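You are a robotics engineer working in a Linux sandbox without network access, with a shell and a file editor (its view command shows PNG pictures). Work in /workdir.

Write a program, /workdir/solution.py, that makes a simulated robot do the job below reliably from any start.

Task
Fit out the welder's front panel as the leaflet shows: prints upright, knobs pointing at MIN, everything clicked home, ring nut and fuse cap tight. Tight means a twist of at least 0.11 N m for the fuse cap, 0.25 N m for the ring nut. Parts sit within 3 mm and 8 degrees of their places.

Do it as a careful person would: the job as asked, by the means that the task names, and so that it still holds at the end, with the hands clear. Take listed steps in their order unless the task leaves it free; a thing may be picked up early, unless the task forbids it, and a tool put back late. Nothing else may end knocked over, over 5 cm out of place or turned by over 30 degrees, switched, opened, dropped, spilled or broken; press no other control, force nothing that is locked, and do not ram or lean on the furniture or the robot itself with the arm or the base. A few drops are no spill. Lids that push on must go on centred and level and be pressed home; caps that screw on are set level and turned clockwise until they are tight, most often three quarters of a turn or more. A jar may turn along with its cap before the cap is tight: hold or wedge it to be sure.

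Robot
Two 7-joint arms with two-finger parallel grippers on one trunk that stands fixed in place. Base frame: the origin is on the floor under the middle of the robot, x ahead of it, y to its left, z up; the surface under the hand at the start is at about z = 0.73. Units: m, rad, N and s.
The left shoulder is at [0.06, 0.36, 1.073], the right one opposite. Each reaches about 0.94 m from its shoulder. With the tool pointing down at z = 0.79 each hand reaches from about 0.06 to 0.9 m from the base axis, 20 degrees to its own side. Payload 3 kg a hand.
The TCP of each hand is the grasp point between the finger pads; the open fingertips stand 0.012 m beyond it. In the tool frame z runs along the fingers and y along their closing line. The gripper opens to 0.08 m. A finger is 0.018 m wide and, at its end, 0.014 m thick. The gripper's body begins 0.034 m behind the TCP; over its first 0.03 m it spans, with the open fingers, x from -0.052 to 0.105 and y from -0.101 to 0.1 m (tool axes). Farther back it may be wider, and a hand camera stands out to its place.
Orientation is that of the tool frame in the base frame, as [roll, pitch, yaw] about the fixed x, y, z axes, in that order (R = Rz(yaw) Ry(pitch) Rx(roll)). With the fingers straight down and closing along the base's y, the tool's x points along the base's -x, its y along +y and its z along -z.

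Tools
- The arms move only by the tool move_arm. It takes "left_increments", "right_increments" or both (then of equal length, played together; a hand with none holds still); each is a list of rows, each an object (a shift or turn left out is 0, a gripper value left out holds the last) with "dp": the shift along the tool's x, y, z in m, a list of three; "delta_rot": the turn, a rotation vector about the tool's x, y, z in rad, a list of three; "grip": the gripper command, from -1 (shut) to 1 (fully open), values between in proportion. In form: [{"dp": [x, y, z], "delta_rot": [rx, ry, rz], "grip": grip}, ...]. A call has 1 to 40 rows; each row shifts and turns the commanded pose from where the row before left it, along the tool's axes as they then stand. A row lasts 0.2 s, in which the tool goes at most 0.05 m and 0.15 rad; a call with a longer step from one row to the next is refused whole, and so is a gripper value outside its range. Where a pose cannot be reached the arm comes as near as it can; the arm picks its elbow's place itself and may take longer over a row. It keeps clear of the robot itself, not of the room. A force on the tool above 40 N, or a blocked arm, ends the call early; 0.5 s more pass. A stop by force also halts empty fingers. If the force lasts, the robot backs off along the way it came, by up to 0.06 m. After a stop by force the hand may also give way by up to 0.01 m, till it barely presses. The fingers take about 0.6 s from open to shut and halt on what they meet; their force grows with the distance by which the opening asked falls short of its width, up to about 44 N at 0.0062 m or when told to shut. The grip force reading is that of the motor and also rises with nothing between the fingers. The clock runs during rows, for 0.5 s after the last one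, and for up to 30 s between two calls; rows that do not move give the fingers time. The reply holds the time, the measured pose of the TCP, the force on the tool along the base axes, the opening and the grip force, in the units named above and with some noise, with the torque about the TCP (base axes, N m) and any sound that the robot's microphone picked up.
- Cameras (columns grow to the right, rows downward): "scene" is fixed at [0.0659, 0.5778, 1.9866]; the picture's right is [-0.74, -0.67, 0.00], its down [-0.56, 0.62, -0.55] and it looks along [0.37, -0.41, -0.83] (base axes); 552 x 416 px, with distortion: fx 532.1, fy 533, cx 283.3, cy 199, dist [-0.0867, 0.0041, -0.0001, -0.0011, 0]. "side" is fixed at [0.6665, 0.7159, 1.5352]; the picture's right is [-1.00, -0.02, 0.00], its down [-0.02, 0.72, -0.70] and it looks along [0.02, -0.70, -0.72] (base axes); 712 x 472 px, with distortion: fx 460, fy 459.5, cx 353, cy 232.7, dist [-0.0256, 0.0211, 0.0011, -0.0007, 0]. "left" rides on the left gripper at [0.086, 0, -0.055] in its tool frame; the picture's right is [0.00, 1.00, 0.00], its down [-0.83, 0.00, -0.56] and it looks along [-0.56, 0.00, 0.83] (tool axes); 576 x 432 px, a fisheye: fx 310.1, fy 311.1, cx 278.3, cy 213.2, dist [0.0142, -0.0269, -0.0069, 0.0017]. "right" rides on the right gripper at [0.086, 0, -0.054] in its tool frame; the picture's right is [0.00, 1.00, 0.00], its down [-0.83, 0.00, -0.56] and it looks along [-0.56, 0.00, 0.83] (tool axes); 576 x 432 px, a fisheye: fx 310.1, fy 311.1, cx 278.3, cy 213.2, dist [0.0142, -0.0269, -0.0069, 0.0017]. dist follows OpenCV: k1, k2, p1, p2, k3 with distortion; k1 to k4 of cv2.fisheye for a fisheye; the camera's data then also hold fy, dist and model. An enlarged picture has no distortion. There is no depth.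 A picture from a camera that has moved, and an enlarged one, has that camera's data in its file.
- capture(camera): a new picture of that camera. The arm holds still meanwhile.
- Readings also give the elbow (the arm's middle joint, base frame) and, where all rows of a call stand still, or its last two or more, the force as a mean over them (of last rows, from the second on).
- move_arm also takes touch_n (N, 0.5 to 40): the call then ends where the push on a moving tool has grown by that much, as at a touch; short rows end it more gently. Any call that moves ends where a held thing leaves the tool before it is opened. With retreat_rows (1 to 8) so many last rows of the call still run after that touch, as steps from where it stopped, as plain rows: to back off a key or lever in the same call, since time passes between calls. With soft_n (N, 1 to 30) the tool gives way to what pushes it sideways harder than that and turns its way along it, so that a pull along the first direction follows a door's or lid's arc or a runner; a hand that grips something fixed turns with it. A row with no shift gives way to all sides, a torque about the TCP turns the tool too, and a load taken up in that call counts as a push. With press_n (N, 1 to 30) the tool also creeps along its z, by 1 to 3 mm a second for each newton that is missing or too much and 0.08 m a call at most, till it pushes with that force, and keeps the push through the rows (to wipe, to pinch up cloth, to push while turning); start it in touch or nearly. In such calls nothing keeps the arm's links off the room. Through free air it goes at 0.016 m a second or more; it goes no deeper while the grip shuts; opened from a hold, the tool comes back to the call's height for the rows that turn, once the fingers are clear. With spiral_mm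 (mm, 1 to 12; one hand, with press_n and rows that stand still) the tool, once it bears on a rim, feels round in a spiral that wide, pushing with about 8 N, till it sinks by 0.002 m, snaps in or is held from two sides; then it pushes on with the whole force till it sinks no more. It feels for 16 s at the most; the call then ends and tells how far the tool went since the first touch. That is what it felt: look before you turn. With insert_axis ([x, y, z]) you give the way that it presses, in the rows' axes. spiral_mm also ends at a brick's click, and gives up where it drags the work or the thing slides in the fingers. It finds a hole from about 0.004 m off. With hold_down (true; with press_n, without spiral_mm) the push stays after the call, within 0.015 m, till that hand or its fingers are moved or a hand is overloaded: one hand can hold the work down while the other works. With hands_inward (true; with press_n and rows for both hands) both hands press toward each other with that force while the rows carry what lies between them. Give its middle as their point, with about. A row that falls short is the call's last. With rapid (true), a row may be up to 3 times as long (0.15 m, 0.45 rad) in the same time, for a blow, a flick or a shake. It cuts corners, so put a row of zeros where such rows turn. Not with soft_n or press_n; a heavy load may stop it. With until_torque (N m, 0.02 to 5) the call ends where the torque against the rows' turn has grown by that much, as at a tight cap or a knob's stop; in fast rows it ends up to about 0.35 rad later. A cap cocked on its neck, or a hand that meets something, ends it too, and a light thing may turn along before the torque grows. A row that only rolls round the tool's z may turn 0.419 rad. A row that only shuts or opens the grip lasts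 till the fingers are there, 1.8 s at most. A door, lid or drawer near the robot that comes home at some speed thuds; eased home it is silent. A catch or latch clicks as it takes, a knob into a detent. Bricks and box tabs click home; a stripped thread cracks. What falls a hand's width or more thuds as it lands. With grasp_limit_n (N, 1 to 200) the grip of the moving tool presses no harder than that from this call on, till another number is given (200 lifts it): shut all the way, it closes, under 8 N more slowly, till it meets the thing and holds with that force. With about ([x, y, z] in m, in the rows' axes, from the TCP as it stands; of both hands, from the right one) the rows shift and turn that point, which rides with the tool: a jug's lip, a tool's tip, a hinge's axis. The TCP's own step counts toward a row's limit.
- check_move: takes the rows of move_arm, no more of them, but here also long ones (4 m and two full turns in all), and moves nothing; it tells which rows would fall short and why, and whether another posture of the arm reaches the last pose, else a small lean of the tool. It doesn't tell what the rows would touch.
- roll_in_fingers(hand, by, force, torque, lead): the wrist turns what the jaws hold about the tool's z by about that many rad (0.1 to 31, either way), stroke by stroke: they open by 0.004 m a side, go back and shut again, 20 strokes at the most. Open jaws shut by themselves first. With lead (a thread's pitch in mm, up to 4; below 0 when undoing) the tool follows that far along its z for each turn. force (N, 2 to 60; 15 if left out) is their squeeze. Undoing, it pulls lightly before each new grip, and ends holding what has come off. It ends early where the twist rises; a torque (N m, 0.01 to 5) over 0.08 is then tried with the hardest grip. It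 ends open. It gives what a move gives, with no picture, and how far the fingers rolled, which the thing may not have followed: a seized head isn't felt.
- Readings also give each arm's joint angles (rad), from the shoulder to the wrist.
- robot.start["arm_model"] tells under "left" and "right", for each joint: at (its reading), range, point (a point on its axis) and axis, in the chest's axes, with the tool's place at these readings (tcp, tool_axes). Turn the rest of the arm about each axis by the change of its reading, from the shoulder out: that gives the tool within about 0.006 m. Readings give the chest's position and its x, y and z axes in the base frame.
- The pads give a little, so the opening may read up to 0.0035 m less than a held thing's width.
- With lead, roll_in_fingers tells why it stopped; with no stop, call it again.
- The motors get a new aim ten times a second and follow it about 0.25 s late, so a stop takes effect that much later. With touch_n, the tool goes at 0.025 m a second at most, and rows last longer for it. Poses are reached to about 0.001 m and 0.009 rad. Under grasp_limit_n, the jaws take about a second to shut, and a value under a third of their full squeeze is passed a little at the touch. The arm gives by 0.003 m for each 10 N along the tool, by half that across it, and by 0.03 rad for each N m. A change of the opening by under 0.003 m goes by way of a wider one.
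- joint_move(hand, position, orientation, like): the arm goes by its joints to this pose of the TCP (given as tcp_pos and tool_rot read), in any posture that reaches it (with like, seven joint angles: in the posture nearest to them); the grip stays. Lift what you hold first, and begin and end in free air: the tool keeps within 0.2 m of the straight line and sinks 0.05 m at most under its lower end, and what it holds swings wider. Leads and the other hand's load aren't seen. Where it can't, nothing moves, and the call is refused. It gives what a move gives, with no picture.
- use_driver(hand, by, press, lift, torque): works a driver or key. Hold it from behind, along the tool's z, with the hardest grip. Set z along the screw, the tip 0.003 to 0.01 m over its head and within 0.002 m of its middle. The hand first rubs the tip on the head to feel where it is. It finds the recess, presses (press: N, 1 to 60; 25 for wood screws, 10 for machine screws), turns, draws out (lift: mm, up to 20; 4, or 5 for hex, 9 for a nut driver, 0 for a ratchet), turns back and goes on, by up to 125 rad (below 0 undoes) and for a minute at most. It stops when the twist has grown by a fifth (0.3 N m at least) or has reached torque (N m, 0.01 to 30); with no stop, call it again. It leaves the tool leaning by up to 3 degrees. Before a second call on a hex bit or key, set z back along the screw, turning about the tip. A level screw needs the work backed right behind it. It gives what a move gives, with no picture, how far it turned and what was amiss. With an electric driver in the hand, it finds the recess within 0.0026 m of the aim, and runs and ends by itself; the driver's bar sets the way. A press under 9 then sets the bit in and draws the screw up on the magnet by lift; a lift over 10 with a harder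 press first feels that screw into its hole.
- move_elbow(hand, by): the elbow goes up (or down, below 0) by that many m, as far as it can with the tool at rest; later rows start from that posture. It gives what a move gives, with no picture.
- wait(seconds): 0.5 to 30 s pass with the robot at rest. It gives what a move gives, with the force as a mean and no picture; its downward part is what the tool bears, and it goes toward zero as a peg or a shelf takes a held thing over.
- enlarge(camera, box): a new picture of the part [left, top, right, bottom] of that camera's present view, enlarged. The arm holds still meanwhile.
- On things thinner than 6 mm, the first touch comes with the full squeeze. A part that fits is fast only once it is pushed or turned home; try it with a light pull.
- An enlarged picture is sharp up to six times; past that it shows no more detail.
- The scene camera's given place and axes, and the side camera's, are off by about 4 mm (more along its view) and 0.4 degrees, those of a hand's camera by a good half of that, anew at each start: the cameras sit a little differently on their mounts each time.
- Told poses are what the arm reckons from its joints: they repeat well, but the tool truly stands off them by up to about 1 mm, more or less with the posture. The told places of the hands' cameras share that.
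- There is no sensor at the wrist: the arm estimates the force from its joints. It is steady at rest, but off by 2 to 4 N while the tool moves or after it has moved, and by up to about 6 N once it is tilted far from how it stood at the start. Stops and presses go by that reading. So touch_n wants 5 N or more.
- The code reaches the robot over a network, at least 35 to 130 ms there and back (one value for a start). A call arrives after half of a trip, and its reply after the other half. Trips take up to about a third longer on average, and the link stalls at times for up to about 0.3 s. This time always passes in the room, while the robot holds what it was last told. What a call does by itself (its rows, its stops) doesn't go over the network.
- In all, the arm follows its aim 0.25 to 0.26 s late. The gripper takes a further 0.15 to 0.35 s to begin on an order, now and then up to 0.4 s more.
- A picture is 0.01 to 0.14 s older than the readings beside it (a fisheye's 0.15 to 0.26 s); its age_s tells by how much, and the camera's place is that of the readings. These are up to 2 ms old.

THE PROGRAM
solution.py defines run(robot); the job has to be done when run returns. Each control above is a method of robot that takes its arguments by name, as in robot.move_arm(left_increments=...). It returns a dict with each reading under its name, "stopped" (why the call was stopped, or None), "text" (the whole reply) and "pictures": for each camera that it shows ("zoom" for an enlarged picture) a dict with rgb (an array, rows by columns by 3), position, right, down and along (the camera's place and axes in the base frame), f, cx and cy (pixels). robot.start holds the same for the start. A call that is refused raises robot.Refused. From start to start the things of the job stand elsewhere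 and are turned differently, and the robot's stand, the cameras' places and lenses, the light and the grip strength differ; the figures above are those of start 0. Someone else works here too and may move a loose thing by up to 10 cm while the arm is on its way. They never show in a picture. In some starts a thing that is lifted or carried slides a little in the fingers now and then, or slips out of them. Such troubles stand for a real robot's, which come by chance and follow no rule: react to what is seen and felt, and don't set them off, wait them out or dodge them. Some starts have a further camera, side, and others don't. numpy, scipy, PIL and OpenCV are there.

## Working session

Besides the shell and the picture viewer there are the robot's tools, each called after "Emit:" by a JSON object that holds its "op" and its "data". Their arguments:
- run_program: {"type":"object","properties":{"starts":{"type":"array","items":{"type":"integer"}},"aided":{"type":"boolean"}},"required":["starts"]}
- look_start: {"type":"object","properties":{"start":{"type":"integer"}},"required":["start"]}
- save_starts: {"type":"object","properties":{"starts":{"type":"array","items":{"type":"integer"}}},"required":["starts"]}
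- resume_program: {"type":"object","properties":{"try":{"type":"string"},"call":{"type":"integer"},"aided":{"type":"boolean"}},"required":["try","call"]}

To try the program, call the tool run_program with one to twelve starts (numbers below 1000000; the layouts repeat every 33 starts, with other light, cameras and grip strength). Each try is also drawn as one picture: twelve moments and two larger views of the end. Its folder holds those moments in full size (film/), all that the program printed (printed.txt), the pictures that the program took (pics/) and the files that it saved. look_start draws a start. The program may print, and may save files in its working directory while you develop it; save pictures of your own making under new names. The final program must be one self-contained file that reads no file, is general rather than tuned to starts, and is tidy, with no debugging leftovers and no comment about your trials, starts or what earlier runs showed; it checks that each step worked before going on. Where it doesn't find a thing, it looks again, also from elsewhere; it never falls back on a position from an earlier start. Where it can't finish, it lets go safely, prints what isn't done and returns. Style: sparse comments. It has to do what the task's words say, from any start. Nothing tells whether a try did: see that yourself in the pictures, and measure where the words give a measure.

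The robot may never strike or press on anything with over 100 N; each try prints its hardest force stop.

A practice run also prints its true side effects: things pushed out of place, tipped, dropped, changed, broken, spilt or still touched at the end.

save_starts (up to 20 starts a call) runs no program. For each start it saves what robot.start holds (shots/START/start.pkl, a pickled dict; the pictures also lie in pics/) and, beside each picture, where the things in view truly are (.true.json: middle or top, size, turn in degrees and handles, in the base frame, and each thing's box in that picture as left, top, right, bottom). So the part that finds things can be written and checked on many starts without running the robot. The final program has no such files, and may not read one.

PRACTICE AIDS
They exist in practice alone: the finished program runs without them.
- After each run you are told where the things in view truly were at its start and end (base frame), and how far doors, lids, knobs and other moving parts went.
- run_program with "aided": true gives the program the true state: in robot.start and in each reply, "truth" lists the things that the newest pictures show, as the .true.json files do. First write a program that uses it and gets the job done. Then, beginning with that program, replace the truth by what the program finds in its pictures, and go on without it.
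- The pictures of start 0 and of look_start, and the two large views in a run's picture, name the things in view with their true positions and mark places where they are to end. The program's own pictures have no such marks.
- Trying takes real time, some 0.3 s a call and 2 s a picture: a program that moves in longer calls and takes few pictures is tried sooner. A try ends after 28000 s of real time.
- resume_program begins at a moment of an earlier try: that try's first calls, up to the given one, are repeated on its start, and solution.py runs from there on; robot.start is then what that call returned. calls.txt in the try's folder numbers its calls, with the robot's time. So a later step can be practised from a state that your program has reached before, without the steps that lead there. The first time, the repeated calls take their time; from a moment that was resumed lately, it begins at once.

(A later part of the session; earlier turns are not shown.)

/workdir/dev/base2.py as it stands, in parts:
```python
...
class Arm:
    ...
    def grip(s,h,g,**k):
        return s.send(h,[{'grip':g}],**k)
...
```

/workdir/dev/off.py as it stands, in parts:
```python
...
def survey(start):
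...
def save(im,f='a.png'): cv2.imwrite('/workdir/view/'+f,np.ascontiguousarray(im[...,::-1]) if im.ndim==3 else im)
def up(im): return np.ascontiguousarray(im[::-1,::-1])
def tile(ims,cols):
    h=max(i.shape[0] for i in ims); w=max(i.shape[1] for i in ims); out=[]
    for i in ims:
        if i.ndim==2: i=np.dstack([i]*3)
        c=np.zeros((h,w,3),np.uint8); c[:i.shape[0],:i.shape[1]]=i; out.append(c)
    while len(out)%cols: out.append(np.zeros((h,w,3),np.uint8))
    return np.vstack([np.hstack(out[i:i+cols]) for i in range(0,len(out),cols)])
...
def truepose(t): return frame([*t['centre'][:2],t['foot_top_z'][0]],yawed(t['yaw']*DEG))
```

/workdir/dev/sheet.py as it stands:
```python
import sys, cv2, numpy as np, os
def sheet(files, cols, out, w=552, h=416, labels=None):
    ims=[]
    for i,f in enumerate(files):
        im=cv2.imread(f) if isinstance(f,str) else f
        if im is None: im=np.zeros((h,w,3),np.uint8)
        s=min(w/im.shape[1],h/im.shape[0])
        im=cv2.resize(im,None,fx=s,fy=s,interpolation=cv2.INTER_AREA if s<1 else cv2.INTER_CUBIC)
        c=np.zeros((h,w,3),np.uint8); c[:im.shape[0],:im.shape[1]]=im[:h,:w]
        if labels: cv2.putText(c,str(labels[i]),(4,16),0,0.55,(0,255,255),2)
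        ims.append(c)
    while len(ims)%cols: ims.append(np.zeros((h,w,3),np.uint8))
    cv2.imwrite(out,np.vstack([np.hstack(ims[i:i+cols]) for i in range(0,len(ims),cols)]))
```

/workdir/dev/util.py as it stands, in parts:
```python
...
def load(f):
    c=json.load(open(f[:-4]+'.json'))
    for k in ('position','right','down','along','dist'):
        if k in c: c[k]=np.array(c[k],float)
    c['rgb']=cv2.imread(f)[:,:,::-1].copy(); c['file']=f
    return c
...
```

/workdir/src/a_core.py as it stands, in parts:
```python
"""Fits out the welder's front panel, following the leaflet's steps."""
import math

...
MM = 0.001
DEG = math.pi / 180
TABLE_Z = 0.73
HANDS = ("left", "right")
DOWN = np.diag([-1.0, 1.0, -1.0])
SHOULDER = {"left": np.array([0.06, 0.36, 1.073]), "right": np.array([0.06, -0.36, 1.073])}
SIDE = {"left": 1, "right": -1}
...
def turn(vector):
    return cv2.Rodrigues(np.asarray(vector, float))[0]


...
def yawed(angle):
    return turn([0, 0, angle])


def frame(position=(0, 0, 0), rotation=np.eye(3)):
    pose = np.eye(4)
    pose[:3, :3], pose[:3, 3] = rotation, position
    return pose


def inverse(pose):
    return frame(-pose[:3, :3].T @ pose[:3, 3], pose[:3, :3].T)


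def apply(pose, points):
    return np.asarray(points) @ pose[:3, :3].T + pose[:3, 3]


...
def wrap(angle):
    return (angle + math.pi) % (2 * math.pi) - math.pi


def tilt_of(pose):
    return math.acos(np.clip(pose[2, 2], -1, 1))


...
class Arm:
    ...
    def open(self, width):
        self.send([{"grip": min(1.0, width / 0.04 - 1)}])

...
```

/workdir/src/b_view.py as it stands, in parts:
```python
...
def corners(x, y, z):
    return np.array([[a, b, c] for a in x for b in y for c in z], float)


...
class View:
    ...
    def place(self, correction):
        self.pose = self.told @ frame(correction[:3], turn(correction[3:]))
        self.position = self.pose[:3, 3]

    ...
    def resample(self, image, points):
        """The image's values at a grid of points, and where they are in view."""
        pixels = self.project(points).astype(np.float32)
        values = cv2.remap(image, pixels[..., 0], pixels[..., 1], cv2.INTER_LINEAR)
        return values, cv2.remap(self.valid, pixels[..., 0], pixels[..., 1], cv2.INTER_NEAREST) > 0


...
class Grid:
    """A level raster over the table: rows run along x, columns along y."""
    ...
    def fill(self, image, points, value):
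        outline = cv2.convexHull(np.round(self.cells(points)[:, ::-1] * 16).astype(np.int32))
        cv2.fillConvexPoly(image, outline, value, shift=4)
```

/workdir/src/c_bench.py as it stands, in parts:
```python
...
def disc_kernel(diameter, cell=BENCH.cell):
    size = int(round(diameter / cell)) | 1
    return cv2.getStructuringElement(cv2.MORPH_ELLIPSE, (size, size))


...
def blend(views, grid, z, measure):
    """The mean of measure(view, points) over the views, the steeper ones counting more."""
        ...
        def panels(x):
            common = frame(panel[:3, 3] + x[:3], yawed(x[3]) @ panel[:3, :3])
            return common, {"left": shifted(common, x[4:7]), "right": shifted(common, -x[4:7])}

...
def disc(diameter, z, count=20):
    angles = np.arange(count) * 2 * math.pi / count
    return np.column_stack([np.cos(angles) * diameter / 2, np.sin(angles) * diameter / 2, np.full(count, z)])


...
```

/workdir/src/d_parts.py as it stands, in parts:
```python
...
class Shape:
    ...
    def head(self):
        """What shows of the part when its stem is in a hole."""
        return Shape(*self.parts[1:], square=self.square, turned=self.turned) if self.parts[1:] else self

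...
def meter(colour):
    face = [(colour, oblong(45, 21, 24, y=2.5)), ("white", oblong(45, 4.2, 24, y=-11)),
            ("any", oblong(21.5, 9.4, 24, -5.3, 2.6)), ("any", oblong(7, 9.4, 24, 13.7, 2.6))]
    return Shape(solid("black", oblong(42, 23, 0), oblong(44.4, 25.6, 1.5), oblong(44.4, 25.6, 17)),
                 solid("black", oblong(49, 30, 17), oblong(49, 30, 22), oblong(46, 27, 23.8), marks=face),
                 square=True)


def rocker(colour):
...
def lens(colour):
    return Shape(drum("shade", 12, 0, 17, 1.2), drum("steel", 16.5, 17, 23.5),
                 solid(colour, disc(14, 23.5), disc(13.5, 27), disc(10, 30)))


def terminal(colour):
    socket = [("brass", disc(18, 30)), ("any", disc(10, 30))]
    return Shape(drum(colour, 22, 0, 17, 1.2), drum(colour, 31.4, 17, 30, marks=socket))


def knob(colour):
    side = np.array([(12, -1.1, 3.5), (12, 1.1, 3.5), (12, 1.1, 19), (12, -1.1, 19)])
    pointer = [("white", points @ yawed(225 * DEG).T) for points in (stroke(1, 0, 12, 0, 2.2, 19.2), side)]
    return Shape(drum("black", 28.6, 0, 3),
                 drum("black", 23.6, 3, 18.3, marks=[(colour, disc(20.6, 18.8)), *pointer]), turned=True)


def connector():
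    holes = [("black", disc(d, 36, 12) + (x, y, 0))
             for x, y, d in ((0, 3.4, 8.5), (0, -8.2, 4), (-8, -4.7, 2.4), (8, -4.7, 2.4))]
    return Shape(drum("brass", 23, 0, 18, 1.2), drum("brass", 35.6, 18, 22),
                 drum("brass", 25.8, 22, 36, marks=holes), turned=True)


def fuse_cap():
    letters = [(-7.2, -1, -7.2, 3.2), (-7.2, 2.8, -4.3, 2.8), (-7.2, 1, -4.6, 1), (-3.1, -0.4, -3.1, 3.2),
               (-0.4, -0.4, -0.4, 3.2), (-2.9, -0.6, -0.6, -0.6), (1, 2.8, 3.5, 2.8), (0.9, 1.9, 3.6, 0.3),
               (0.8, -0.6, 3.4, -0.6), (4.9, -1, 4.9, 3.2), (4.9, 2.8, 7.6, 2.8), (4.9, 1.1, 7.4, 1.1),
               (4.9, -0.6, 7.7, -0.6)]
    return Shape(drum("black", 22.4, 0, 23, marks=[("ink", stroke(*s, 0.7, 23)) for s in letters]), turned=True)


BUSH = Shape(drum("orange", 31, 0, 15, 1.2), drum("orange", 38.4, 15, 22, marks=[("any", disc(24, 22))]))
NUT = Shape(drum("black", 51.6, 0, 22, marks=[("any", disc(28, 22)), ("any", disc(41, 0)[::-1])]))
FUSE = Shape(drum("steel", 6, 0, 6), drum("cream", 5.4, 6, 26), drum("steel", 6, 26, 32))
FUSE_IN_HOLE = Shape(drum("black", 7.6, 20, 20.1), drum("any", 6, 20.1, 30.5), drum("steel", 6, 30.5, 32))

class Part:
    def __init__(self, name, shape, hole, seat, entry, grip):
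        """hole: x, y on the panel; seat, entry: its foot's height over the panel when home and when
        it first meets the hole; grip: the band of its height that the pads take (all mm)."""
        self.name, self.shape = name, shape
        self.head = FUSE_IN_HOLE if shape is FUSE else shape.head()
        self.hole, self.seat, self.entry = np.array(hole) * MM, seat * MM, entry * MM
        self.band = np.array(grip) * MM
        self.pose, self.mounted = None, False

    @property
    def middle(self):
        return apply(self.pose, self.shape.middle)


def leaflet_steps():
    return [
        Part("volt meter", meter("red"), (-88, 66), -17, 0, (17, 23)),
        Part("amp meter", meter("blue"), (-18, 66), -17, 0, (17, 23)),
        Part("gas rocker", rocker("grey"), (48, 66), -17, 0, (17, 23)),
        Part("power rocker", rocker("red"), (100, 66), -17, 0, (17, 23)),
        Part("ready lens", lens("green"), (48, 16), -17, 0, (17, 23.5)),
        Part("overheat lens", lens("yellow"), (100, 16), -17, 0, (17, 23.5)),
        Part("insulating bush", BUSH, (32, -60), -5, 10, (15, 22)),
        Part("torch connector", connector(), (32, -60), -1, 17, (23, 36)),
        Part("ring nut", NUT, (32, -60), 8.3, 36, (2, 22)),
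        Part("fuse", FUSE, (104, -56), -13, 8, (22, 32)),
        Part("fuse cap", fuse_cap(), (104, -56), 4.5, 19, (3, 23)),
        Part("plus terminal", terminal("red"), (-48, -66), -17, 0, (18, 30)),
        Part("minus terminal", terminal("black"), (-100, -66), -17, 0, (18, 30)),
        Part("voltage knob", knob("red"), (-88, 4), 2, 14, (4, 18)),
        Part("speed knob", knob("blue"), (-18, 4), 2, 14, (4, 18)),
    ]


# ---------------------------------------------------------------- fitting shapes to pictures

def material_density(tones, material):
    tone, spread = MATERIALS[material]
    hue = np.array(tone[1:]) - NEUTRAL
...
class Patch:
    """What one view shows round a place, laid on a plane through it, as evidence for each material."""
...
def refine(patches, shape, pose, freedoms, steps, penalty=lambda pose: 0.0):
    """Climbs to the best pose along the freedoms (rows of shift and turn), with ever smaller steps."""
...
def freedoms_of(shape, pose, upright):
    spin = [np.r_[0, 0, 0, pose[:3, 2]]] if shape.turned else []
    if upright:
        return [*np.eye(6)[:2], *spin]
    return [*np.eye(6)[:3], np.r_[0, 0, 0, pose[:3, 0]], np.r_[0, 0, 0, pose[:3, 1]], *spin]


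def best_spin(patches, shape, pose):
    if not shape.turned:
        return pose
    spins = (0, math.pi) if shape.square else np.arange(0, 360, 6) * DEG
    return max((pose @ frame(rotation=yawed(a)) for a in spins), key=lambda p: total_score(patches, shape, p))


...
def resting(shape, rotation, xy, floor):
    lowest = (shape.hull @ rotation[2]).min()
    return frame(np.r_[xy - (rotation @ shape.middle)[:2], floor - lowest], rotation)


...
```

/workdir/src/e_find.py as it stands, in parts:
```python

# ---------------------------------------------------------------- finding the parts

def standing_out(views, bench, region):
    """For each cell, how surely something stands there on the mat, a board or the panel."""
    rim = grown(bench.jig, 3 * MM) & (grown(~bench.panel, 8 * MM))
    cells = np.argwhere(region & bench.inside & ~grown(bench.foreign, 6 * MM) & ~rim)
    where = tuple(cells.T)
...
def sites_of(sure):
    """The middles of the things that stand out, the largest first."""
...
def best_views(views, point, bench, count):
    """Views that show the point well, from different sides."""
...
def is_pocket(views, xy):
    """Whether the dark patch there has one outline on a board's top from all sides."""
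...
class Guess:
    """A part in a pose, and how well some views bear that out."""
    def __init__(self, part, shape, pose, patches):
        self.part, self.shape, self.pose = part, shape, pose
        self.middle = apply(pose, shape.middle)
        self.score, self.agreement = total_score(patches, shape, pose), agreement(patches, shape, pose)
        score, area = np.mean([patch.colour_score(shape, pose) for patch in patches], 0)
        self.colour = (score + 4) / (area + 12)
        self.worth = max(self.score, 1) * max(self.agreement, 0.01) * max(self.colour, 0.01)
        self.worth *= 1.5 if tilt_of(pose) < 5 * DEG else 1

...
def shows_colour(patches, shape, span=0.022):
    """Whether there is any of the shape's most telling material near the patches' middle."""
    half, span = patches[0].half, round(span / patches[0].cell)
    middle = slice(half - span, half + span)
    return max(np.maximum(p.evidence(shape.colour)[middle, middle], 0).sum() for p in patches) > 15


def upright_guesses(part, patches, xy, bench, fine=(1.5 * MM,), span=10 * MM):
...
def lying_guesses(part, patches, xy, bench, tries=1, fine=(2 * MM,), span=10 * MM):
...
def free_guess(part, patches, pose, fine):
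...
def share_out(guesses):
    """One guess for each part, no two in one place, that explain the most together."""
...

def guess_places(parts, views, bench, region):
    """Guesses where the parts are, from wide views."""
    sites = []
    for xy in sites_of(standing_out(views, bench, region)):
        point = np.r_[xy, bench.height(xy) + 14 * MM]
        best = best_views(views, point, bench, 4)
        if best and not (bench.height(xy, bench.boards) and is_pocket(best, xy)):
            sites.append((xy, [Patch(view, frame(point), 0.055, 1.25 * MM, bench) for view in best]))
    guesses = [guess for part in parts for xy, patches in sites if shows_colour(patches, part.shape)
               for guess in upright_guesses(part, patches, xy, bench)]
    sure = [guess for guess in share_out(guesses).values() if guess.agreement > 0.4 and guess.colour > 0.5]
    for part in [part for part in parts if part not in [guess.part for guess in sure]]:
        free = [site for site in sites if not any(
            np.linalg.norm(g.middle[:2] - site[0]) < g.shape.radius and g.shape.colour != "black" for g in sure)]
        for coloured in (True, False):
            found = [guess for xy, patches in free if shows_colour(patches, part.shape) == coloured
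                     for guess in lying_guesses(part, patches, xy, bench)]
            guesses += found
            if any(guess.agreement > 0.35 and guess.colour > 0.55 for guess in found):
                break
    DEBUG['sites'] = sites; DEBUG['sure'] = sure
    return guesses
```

```bash
cd /workdir; python3 - <<'EOF'
s=open('src/e_find.py').read()
a=s.index('def guess_places')
s=s[:a]+'''def guess_places(parts, views, bench, region):
    """Guesses where the parts are, from wide views."""
    sites, guesses = [], []
    for xy in sites_of(standing_out(views, bench, region)):
        point = np.r_[xy, bench.height(xy) + 14 * MM]
        best = best_views(views, point, bench, 4)
        if best:
            patches = [Patch(view, frame(point), 0.055, 1.25 * MM, bench) for view in best]
            pocket = bench.height(xy, bench.boards) and is_pocket(best, xy)
            guesses += [guess for part in parts if shows_colour(patches, part.shape)
                        for guess in upright_guesses(part, patches, xy, bench) if guess.coloured or not pocket]
            sites += [] if pocket else [(xy, patches)]
    sure = [guess for guess in share_out(guesses).values() if guess.agreement > 0.4 and guess.colour > 0.5]
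    sites = [site for site in sites
             if not any(g.coloured and np.linalg.norm(g.middle[:2] - site[0]) < g.shape.radius for g in sure)]
    for part in [part for part in parts if part not in [guess.part for guess in sure]]:
        for coloured in (True, False):
            found = [guess for xy, patches in sites if shows_colour(patches, part.shape) == coloured
                     for guess in lying_guesses(part, patches, xy, bench)]
            guesses += found
            if any(guess.agreement > 0.5 and guess.coloured for guess in found):
                break
    return guesses


def close_guesses(parts, views, xy, bench, hints):
    """The best pose near xy for each of the parts, from enlarged views."""
    plane = frame(np.r_[xy, np.median(bench.height(xy + disc(0.012, 0, 7)[:, :2])) + 14 * MM])
    guesses, clear = [], False
    for lying in (False, True):
        for part in parts:
            reach = part.shape.radius + LOOK_MARGIN
            coarse = [Patch(view, plane, reach + 0.01, 0.4 * MM if part.shape is FUSE else MM, bench) for view in views]
            fine = [Patch(view, plane, reach, 0.25 * MM if part.shape is FUSE else 0.45 * MM, bench) for view in views]
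            if lying:
                rough = lying_guesses(part, coarse, xy, bench, 3)
                rough += [free_guess(part, coarse, pose, [2 * MM]) for pose in hints.get(part, [])]
                found = [free_guess(part, fine, max(rough, key=lambda g: g.score).pose, (1.5 * MM, 0.6 * MM))]
            else:
                found = [upright_guess(part, g.shape, fine, g.pose) for g in upright_guesses(part, coarse, xy, bench)]
                found = [leaning_instead(guess, fine, bench) for guess in found]
            for guess in found:
                guess.close = True
                guess.worth *= 3
                clear |= guess.agreement > 0.55 and guess.colour > 0.55 and (guess.coloured or len(parts) == 1)
            guesses += found
        if clear:
            break
    return guesses


def upright_guess(part, shape, patches, pose):
    pose = best_spin(patches, shape, pose)
    return Guess(part, shape, refine(patches, shape, pose, freedoms_of(shape, pose, True), [0.7 * MM]), patches)


def leaning_instead(guess, patches, bench):
    """The guess, or a better one in which the part leans on an edge next to it."""
    under = bench.height(apply(guess.pose, guess.shape.hull * (1.25, 1.25, 1)))
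    if guess.shape is not guess.part.shape or np.ptp(under) < 3 * MM and guess.agreement > 0.55:
        return guess
    leaning = free_guess(guess.part, patches, guess.pose, (2 * MM, 0.7 * MM))
    return leaning if tilt_of(leaning.pose) > 6 * DEG and leaning.score > 1.04 * guess.score else guess
'''
s=s.replace('''        self.worth = max(self.score, 1)''','''        self.coloured = shape.colour not in ("black", "grey", "steel") and self.colour > 0.5
        self.close = False
        self.worth = max(self.score, 1)''')
s=s.replace('''finding the parts

''','''finding the parts

LOOK_MARGIN = 0.022


''')
open('src/e_find.py','w').write(s)

s=open('src/d_parts.py').read()
a=s.index('class Part:'); b=s.index('# ---------------------------------------------------------------- fitting')
s=s[:a]+'''class Part:
    def __init__(self, name, shape, hole, seat, entry, tip, clicks=False, thread=None):
        """hole: x, y on the panel; seat, entry: its foot's height over the panel when pushed in and when
        it first meets the hole; tip: how far up it the fingertips hold it (all mm).
        thread: its lead (mm), how far it screws down (mm) and the twist to give it (N m)."""
        self.name, self.shape, self.clicks, self.thread = name, shape, clicks, thread
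        self.head = FUSE_IN_HOLE if shape is FUSE else shape.head()
        self.hole, self.seat, self.entry, self.tip = np.array(hole) * MM, seat * MM, entry * MM, tip * MM
        self.pose, self.mounted = None, False

    @property
    def middle(self):
        return apply(self.pose, self.shape.middle)

    def target(self, panel):
        return panel @ frame([*self.hole, self.seat])


def leaflet_steps():
    return [
        Part("volt meter", meter("red"), (-88, 66), -17, 0, 18.2, clicks=True),
        Part("amp meter", meter("blue"), (-18, 66), -17, 0, 18.2, clicks=True),
        Part("gas rocker", rocker("grey"), (48, 66), -17, 0, 18.2, clicks=True),
        Part("power rocker", rocker("red"), (100, 66), -17, 0, 18.2, clicks=True),
        Part("ready lens", lens("green"), (48, 16), -17, 0, 18.2, clicks=True),
        Part("overheat lens", lens("yellow"), (100, 16), -17, 0, 18.2, clicks=True),
        Part("insulating bush", BUSH, (32, -60), -5, 10, 16),
        Part("torch connector", connector(), (32, -60), -1, 17, 24),
        Part("ring nut", NUT, (32, -60), 8.3, 24, 8, thread=(2, 5.3, 0.35)),
        Part("fuse", FUSE, (104, -56), -13, 8, 23.5),
        Part("fuse cap", fuse_cap(), (104, -56), 4.5, 19, 10, thread=(1, 3, 0.16)),
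        Part("plus terminal", terminal("red"), (-48, -66), -17, 0, 19, clicks=True),
        Part("minus terminal", terminal("black"), (-100, -66), -17, 0, 19, clicks=True),
        Part("voltage knob", knob("red"), (-88, 4), 2, 14, 6, clicks=True),
        Part("speed knob", knob("blue"), (-18, 4), 2, 14, 6, clicks=True),
    ]


'''+s[b:]
open('src/d_parts.py','w').write(s)
EOF
cat > src/f_plan.py <<'EOF'


# ---------------------------------------------------------------- room and reach

def box_surface(x, y, z, step):
    axes = [np.linspace(low, high, math.ceil((high - low) / step) + 1) for low, high in (x, y, z)]
    points = np.stack(np.meshgrid(*axes, indexing="ij"), -1)
    outer = np.ones(points.shape[:3], bool)
    outer[1:-1, 1:-1, 1:-1] = False
    return points[outer] * MM


# Boxes in the tool frame (mm); a finger's y counts from its pad.
FINGER_BOXES = [((-9, 9), (0, 14), (3, 12)), ((-9.5, 9.5), (0, 17), (-7, -2)), ((-10, 10), (3, 23), (-17, -12)),
                ((-11, 11), (3, 28), (-30, -22))]
BODY_BOXES = [((-31, 31), (-101, 101), (-100, -34)), ((-52, 115), (-18, 18), (-85, -45)),
              ((-50, 50), (-50, 50), (-260, -100))]
FINGER = np.vstack([box_surface(*box, 5) for box in FINGER_BOXES])
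BODY = np.vstack([box_surface(*box, step) for box, step in zip(BODY_BOXES, (17, 17, 34))])
HAND_CORNERS = np.vstack([corners(*box) for box in FINGER_BOXES + BODY_BOXES]) * MM
WRIST_BALL = np.vstack([disc(0.14, 0, 12), disc(0.11, -0.045, 10), disc(0.05, -0.068, 5)])
PAD = corners((-9, 9), (0,), (-7, 12)) * MM
# From roomy to tight: the fingers' gap beside the part, the margin round the hand, and the cost.
FITS = [(6 * MM, 6 * MM, 0), (3.5 * MM, 2 * MM, 1), (2 * MM, 0, 4)]


def wrists(name, poses):
    """Where the wrist is for these tool poses, and how far its last joint is off the middle of its range."""
    along = poses[:, :3, 2]
    away = poses[:, :3, 3] - 0.207 * along - SHOULDER[name]
    radial = away - along * (away * along).sum(-1, keepdims=True)
    radial /= np.linalg.norm(radial, axis=-1, keepdims=True)
    roll = np.arctan2(-(radial * poses[:, :3, 1]).sum(-1), -(radial * poses[:, :3, 0]).sum(-1))
    return SHOULDER[name] + away - 0.088 * radial, wrap(roll + SIDE[name] * 45 * DEG), radial


def strain(name, poses):
    """How awkward each tool pose is for the arm; infinite out of reach."""
    wrist, roll, _ = wrists(name, poses)
    spare = 0.714 - np.linalg.norm(wrist - SHOULDER[name], axis=-1)
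    outward = (poses[:, :3, 3] - SHOULDER[name]) * (1, 1, 0)
    outward /= np.linalg.norm(outward, axis=-1, keepdims=True)
    inward = np.maximum(-(poses[:, :3, 2] * outward).sum(-1), 0)
    sideways = np.cross(outward, poses[:, :3, 2])[:, 2]
    cost = (roll / (140 * DEG)) ** 6 + np.clip(1 - spare / 0.02, 0, 1) ** 2 + 3 * inward ** 2 + 1.5 * sideways ** 2
    return np.where((spare > 0) & (np.abs(roll) < 155 * DEG), cost, np.inf)


class Room:
    """Where a hand fits, among the bench's things and the given parts."""

    def __init__(self, bench, parts):
        self.bench, tops = bench, np.zeros(BENCH.shape, np.float32)
        bodies = [apply(part.pose, body) for part in parts if part.pose is not None for body in part.shape.bodies]
        for body in sorted(bodies, key=lambda body: body[:, 2].max()):
            BENCH.fill(tops, body, body[:, 2].max())
        self.heights, self.widened = np.maximum(bench.floor, tops), {}

    def over(self, points, margin):
        """The least height of each set of points over what is under them or within the margin."""
        if margin not in self.widened:
            self.widened[margin] = cv2.dilate(self.heights, disc_kernel(2 * margin))
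        return (points[..., 2] - self.bench.height(points, self.widened[margin])).min(-1)

    def clearance(self, name, poses, openings, margin):
        axes, places = poses[:, :3, :3].transpose(0, 2, 1), poses[:, None, :3, 3]
        aside = axes[:, None, 1] * np.reshape(openings, (-1, 1, 1)) / 2
        fingers = np.concatenate([FINGER @ axes + aside, FINGER * (1, -1, 1) @ axes - aside], 1) + places
        return np.min([self.over(fingers, margin), self.over(BODY @ axes + places, margin + 6 * MM) - 2 * MM - margin,
                       self.over(wrists(name, poses)[0][:, None] + WRIST_BALL, 0.02) - margin], 0)

    def fit(self, name, poses, widths, lift):
        """For each tool pose its cost (infinite where it will not do) and the opening there is room for."""
        effort, widths = strain(name, poses), np.broadcast_to(widths, len(poses))
        costs, openings = np.full(len(poses), np.inf), np.zeros(len(poses))
        left = np.flatnonzero(np.isfinite(effort))
        for gap, margin, cost in FITS[::-1]:
            if len(left):
                left = left[self.clearance(name, poses[left], widths[left] + 2 * gap, margin) > lift]
                costs[left], openings[left] = effort[left] + cost, widths[left] + 2 * gap
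        return costs, openings

    def free_spots(self, count):
        """Clear places on the mat that both hands reach easily."""
        points = BENCH.points(TABLE_Z)
        bare = np.uint8((self.heights < TABLE_Z + 2 * MM) & self.bench.inside)
        worth = np.minimum(cv2.distanceTransform(bare, cv2.DIST_L2, 5) * BENCH.cell, 0.09)
        worth -= 0.15 * np.linalg.norm(points[..., :2] - (0.45, 0), axis=-1) + (points[..., 0] < 0.37)
        spots = []
        for _ in range(count):
            spots.append(points[np.unravel_index(worth.argmax(), worth.shape)][:2])
            worth[np.linalg.norm(points[..., :2] - spots[-1], axis=-1) < 0.07] = -2
        return spots


# ---------------------------------------------------------------- holds

class Plan:
    """One arm takes a part with a hold (the tool's pose in the part's frame) and sets it down at goal."""

    def __init__(self, cost, hand, hold, width, opening, goal=None, release=None, final=False):
        self.cost, self.hand, self.hold, self.width, self.opening = cost, hand, hold, width, opening
        self.goal, self.release, self.final = goal, release, final


def azimuths(shape):
    return np.arange(0, 360, 90 if shape.square else 10) * DEG


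def width_profile(shape, azimuth):
    """Heights along the shape, and its width at each between fingers that come from that side."""
    levels = np.arange(0.25 * MM, shape.hull[:, 2].max(), 0.5 * MM)
    widths = np.zeros(len(levels))
    for body in shape.bodies:
        inside = (levels > body[:, 2].min()) & (levels < body[:, 2].max())
        widths[inside] = np.maximum(widths[inside], np.ptp(body @ yawed(azimuth)[:, 1]))
    return levels, widths


def mounting_plans(part, room, panels):
    """Ways to take an upright part straight to its place."""
    holds, widths, pitches = [], [], []
    for azimuth in azimuths(part.shape):
        width = np.interp(part.tip + 2 * MM, *width_profile(part.shape, azimuth))
        for pitch in [0] if part.thread else range(-50, 51, 10):
            rotation = yawed(azimuth) @ turn([0, pitch * DEG, 0]) @ DOWN
            holds.append(frame((0, 0, part.tip - (PAD @ rotation[2]).min()), rotation))
            widths.append(width)
            pitches.append(pitch)
    holds, widths, pitches = np.array(holds), np.array(widths), np.array(pitches)
    plans = []
    for hand in HANDS:
        places = part.target(panels[hand]) @ holds
        if part.thread:
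            places = places @ frame(rotation=yawed(THREAD_SLACK))
        taking, openings = room.fit(hand, part.pose @ holds, widths, 0.2 * MM)
        setting, releases = room.fit(hand, places, widths, 0.2 * MM)
        for i in np.flatnonzero(np.isfinite(taking)):
            j = i if part.shape.turned else np.where(pitches == pitches[i], setting, np.inf).argmin()
            if np.isfinite(setting[j]) and pitches[j] == pitches[i]:
                cost = taking[i] + setting[j] + (pitches[i] / 18) ** 2 + widths[i] / 0.1
                plans.append(Plan(cost, hand, holds[i], widths[i], openings[i], places[j] @ inverse(holds[i]),
                                  releases[j], True))
    return plans


THREAD_SLACK = -7 * DEG


def side_grips(shape, azimuth):
    """Holds from that side across the shape's axis, in a frame turned that way: pose, width, span, cost."""
    levels, widths = width_profile(shape, azimuth)
    for pitch in np.arange(-180, 180, 10) * DEG:
        rotation = turn([0, pitch, 0]) @ DOWN
        extent = corners((-9, 9), (0,), (-20, 12)) @ rotation[2] * MM
        for aside, height in itertools.product(np.arange(-8, 9, 4) * MM, np.arange(-0.008, levels[-1] + 0.01, 0.002)):
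            x, z = np.outer(rotation[2, ::2], levels - height) - aside * rotation[0, ::2, None]
            passed = (levels > height + extent.min() - 1.5 * MM) & (levels < height + extent.max() + 1.5 * MM)
            width = widths[passed].max(initial=0)
            held = (np.abs(x) < 7 * MM) & (np.abs(z - 2 * MM) < 8 * MM) & (widths > width - 0.8 * MM)
            if held.sum() >= 5 and z.min() + widths.max() / 2 * -abs(math.sin(pitch)) > -30 * MM:
                off_pad = np.hypot(x[held].mean(), z[held].mean() - 3 * MM) / (7 * MM)
                yield frame((aside, 0, height), rotation), width, widths.max(), 12 / held.sum() + off_pad ** 2


def end_grips(shape):
    height = shape.hull[:, 2].max()
    for flip, back in itertools.product((1, -1), (0, 3, 6)):
        rotation = np.array([(0, 0, 1), (flip, 0, 0), (0, flip, 0)], float)
        yield frame((-back * MM, 0, height / 2), rotation), height, height, 3 + (back / 6) ** 2


def ways_down(shape, azimuth, standing):
    """Tilts (about the y of a frame turned by azimuth) from which the shape settles upright, or else on
    its side; each with its cost."""
    hull = shape.hull @ yawed(azimuth)
    if standing:
        tipping = math.atan2(hull[hull[:, 2] < 0.1 * MM, 0].max(), 1.25 * shape.middle[2])
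        return [(tilt, 3 * (tilt / tipping) ** 2 + abs(tilt)) for tilt in np.arange(-35, 36, 5) * DEG
                if abs(tilt) < 0.6 * tipping]
    tilts = np.arange(70, 111) * DEG
    rest = tilts[((shape.middle - hull) @ [np.sin(tilts), 0 * tilts, np.cos(tilts)]).max(0).argmin()]
    return [(side * (rest + off), 12 + 8 * abs(off)) for side in (-1, 1) for off in np.arange(-10, 16, 5) * DEG]


def best_tilt(shape, azimuth, hold, ways):
    """The cheapest of the ways down that keeps the hand off the table, and its cost."""
    tilts, costs = np.array(ways).T
    ups = np.array([np.sin(tilts), 0 * tilts, np.cos(tilts)])
    spare = (apply(hold, HAND_CORNERS) @ ups).min(0) - (shape.hull @ yawed(azimuth) @ ups).min(0)
    lean = np.arccos(np.clip(-hold[:3, 2] @ ups, -1, 1))
    costs = np.where(spare > 2 * MM, costs + (lean / (45 * DEG)) ** 2 + np.clip(1 - spare / (6 * MM), 0, 1), np.inf)
    return tilts[costs.argmin()], costs.min()


@functools.cache
def carrying_holds(shape, standing):
    """Holds in which the shape can be set down: poses, widths, spans, costs and its rotations when down."""
    holds = []
    for azimuth in azimuths(shape):
        if shape.square or not azimuth:
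            ways = ways_down(shape, azimuth, standing)
            grips = [*side_grips(shape, azimuth), *([] if standing else end_grips(shape))]
            grips = [(*grip, *best_tilt(shape, azimuth, grip[0], ways)) for grip in grips]
        turned = frame(rotation=yawed(azimuth))
        holds += [(turned @ pose, width, span, cost + extra, turn([0, -tilt, 0]) @ yawed(-azimuth))
                  for pose, width, span, cost, tilt, extra in grips if extra < np.inf]
    return [np.array(column) for column in zip(*holds)]


def set_down(plan, shape, rotation, room, spots):
    """Completes the plan with a place on the mat; returns whether there is one."""
    goals = np.array([resting(shape, yawed(yaw * DEG) @ rotation, spot, TABLE_Z)
                      for spot in spots for yaw in range(0, 360, 15)])
    costs, releases = room.fit(plan.hand, goals @ plan.hold, np.ptp(shape.hull @ plan.hold[:3, 1]), MM)
    # A part on its side is easiest to take again if its top points at the robot.
    costs += np.repeat(np.arange(len(spots)), 24) * 0.5 + (goals[:, 0, 2] + 1) * (rotation[2, 2] < 0.7)
    best = costs.argmin()
    plan.goal, plan.release, plan.cost = goals[best], releases[best], plan.cost + costs[best]
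    return np.isfinite(costs[best])


def staging_plans(part, room, standing, count=6):
    """Ways to bring a part to a free place on the mat, upright or else on its side."""
    holds, widths, spans, costs, rotations = carrying_holds(part.shape, standing)
    poses = part.pose @ holds
    costs = costs + (np.arccos(np.clip(-poses[:, 2, 2], -1, 1)) / (45 * DEG)) ** 2 + (poses[:, 2, 1] / 0.2) ** 2
    usable = np.flatnonzero((poses[:, 2, 2] < -0.5) & (np.abs(poses[:, 2, 1]) < 0.4))
    spots, plans = room.free_spots(2), []
    for hand in HANDS:
        rough = costs[usable] + strain(hand, poses[usable])
        order, found = usable[rough.argsort()[:np.isfinite(rough).sum()]], []
        for first in range(0, len(order), 250):
            chunk = order[first:first + 250]
            if len(found) > count and min(found)[0] < np.sort(rough)[first]:
                break
            taking, openings = room.fit(hand, poses[chunk], spans[chunk], 1.5 * MM)
            found += [entry for entry in zip(costs[chunk] + taking, chunk, openings) if entry[0] < np.inf]
        taken = []
        for cost, i, opening in sorted(found):
            if len(taken) < count and all(np.trace(holds[i][:3, :3].T @ other) < 2.8 for other in taken):
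                taken.append(holds[i][:3, :3])
                plan = Plan(cost + 2, hand, holds[i], widths[i], opening)
                plans += [plan] if set_down(plan, part.shape, rotations[i], room, spots) else []
    return plans
EOF
sed -i 's/^import math$/import functools\nimport itertools\nimport math/' src/a_core.py
cat > /tmp/t2.py <<'EOF'
exec(open('/workdir/dev/off.py').read())
import time
D=pickle.load(open('/tmp/bench.pkl','rb')); parts=leaflet_steps()
for n in ('left','right'):
    for yaw in (-90,0,90):
        p=frame([.6,SIDE[n]*.36,.8],yawed(yaw*DEG)@DOWN)[None]; print(n,yaw,wrists(n,p)[1]/DEG,end='; ')
print()
for s in [int(a) for a in sys.argv[1:]]:
    V,T=survey(s); P,B,C=D[s]; T['fuse']=T.get('panel fuse')
    for p in parts: p.pose=truepose(T[p.name]) if T[p.name] else None; 
    o=[]; t0=time.time()
    for p in parts:
        if p.pose is not None and not T[p.name]['tilt']:
            R=Room(B,[q for q in parts if q is not p]); a=mounting_plans(p,R,{h:P for h in HANDS}); 
            a=min(a,key=lambda x:x.cost) if a else None
            b=staging_plans(p,R,True) if a is None or a.cost>4 else []
            b=min(b,key=lambda x:x.cost) if b else None
            def d(x): return '-' if x is None else f"{x.hand[0]}{x.cost:.1f}p{np.degrees(np.arccos(-x.hold[2,2])):.0f}"
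            o.append(p.name[:2]+p.name.split()[-1][0]+':'+d(a)+('' if a and a.cost<=4 else '/'+d(b)))
        p.pose=p.target(P)
    print(s,f'{time.time()-t0:.0f}s',' '.join(o),flush=True)
EOF
export OMP_NUM_THREADS=1 OPENBLAS_NUM_THREADS=1; time python3 /tmp/t2.py 33 35 37 38 39 50 51 52 53 57 59 60
```

```text
left -90 [-45.]; left 0 [45.]; left 90 [135.]; right -90 [-135.]; right 0 [-45.]; right 90 [45.]; 
33 3s vom:r0.5p0 gar:r1.2p10 por:l9.0p40/l3.0p10 rel:r0.2p0 ovl:r0.2p0 inb:r0.4p0 toc:r0.3p0 rin:r0.5p0 fuf:r0.1p0 fuc:r0.2p0 plt:l0.3p0 mit:l1.9p20 vok:l0.2p0 spk:l0.2p0
35 2s vom:l0.9p10 amm:r0.7p0 gar:l8.4p30/l2.9p0 por:-/- rel:r0.2p0 ovl:r0.2p0 inb:r0.4p0 toc:r0.3p0 rin:r0.5p0 fuf:r0.1p0 fuc:r0.2p0 plt:l0.6p10 mit:l0.3p0 vok:r0.2p0 spk:l0.2p0
37 2s vom:-/l3.0p10 amm:l2.2p10 por:-/l3.0p10 rel:r0.2p0 ovl:r0.2p0 inb:r0.4p0 toc:r0.3p0 rin:r0.5p0 fuf:r0.1p0 fuc:r0.2p0 plt:l0.3p0 mit:l0.3p0 spk:l0.2p0
38 1s amm:r0.3p0 gar:r0.3p0 por:-/l4.4p20 rel:r0.2p0 ovl:r0.2p0 inb:r0.4p0 toc:r2.1p10 rin:r0.5p0 fuf:r0.1p0 fuc:r0.2p0 plt:l1.7p20 mit:l1.6p20 spk:r0.2p0
39 3s amm:-/- gar:l1.2p10 por:-/l2.9p0 rel:r0.2p0 ovl:r0.3p0 inb:r0.5p0 toc:l0.3p0 rin:r0.5p0 fuf:r0.1p0 fuc:r0.2p0 plt:r0.3p0 mit:l0.3p0 spk:l0.2p0
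50 2s vom:l0.3p0 amm:l0.3p0 gar:l0.7p10 por:-/l3.3p20 rel:r1.5p10 inb:r0.4p0 toc:r0.3p0 rin:r0.5p0 fuf:r0.1p0 fuc:r0.2p0 plt:r0.3p0 mit:l0.3p0 vok:r0.2p0 spk:l0.2p0
51 2s vom:l0.7p10 amm:-/- por:r0.3p0 rel:r0.2p0 ovl:r0.2p0 inb:l0.4p0 toc:r0.3p0 rin:r0.5p0 fuf:r0.1p0 fuc:r0.2p0 plt:l0.3p0 mit:l0.3p0 vok:r0.2p0 spk:l0.2p0
52 2s vom:-/l5.8p40 amm:-/l5.4p30 gar:-/l3.0p10 por:-/l2.9p0 rel:r0.2p0 ovl:r0.2p0 inb:r0.4p0 toc:r0.3p0 rin:r0.5p0 fuf:r0.1p0 fuc:r0.2p0 plt:l0.3p0 mit:r0.3p0 spk:r0.3p0
53 1s vom:r1.1p0 amm:r1.5p0 gar:-/l3.0p0 por:-/l3.8p10 rel:r0.2p0 ovl:r0.2p0 inb:r0.4p0 toc:r0.3p0 rin:r0.5p0 fuf:r0.1p0 fuc:r0.2p0 plt:l0.3p0 mit:l1.7p20 vok:r0.2p0
57 2s vom:l0.3p0 amm:l1.8p10 gar:r0.5p0 por:-/l3.0p0 rel:r0.2p0 ovl:r0.2p0 inb:r0.4p0 toc:-/r9.5p60 rin:r0.5p0 fuf:r0.1p0 fuc:r0.2p0 plt:l1.5p20 mit:l0.7p10 vok:l0.2p0 spk:l0.2p0
59 2s vom:l0.5p0 amm:l1.1p0 gar:l1.7p20 por:l1.0p10 rel:r0.2p0 ovl:r0.2p0 toc:l0.3p0 rin:r0.5p0 fuf:r0.1p0 fuc:r0.2p0 plt:r0.3p0 mit:l0.3p0 vok:l0.2p0 spk:l0.3p0
60 2s vom:-/l11.0p50 amm:l0.3p0 gar:l1.3p10 por:-/l4.4p10 rel:r0.2p0 ovl:r0.2p0 toc:r0.3p0 rin:r0.5p0 fuf:r0.1p0 fuc:r0.2p0 plt:l0.3p0 mit:r0.3p0 spk:l0.2p0
real	0m34.095s
user	0m33.017s
sys	0m0.528s
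```

```bash
cd /workdir; cat > /tmp/t3.py <<'EOF'
exec(open('/workdir/dev/off.py').read())
D=pickle.load(open('/tmp/bench.pkl','rb')); parts=leaflet_steps(); ims=[]
for s,n in ((35,'power rocker'),(39,'amp meter'),(51,'amp meter'),(60,'volt meter')):
    V,T=survey(s); P,B,C=D[s]; T['fuse']=T.get('panel fuse')
    for v in V: v.place(C[v.arm.name])
    for p in parts: p.pose=truepose(T[p.name]) if T[p.name] else None
    c=np.array(T[n]['centre']); print(s,n,c,T[n]['yaw'],P[:3,3], [np.hypot(*(c-SHOULDER[h])[:2]).round(3) for h in HANDS])
    R=Room(B,parts); G=Grid((c[0]-.15,c[0]+.15),(c[1]-.15,c[1]+.15),.001)
    rgb=np.dstack([blend(V,G,TABLE_Z+.02,lambda v,p:v.resample(v.rgb[...,k].astype(np.float32),p)) for k in range(3)])
    h=B.height(G.points(0),R.heights)
    ims+=[up((255*(rgb/255)**.7).astype(np.uint8)),up(np.uint8(np.clip((h-TABLE_Z)*4000,0,255)))]
save(tile(ims,4))
EOF
export OMP_NUM_THREADS=1 OPENBLAS_NUM_THREADS=1; rm -f view/a.png; python3 /tmp/t3.py
```

```text
35 power rocker [0.843 0.062 0.745] -83.0 [ 0.712 -0.071  0.771] [np.float64(0.838), np.float64(0.889)]
39 amp meter [0.897 0.256 0.742] -30.0 [ 0.658 -0.069  0.771] [np.float64(0.843), np.float64(1.039)]
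51 amp meter [0.929 0.235 0.742] 21.0 [ 0.71  -0.07   0.771] [np.float64(0.878), np.float64(1.053)]
60 volt meter [0.919 0.274 0.742] -136.0 [ 0.658 -0.07   0.772] [np.float64(0.863), np.float64(1.068)]
```

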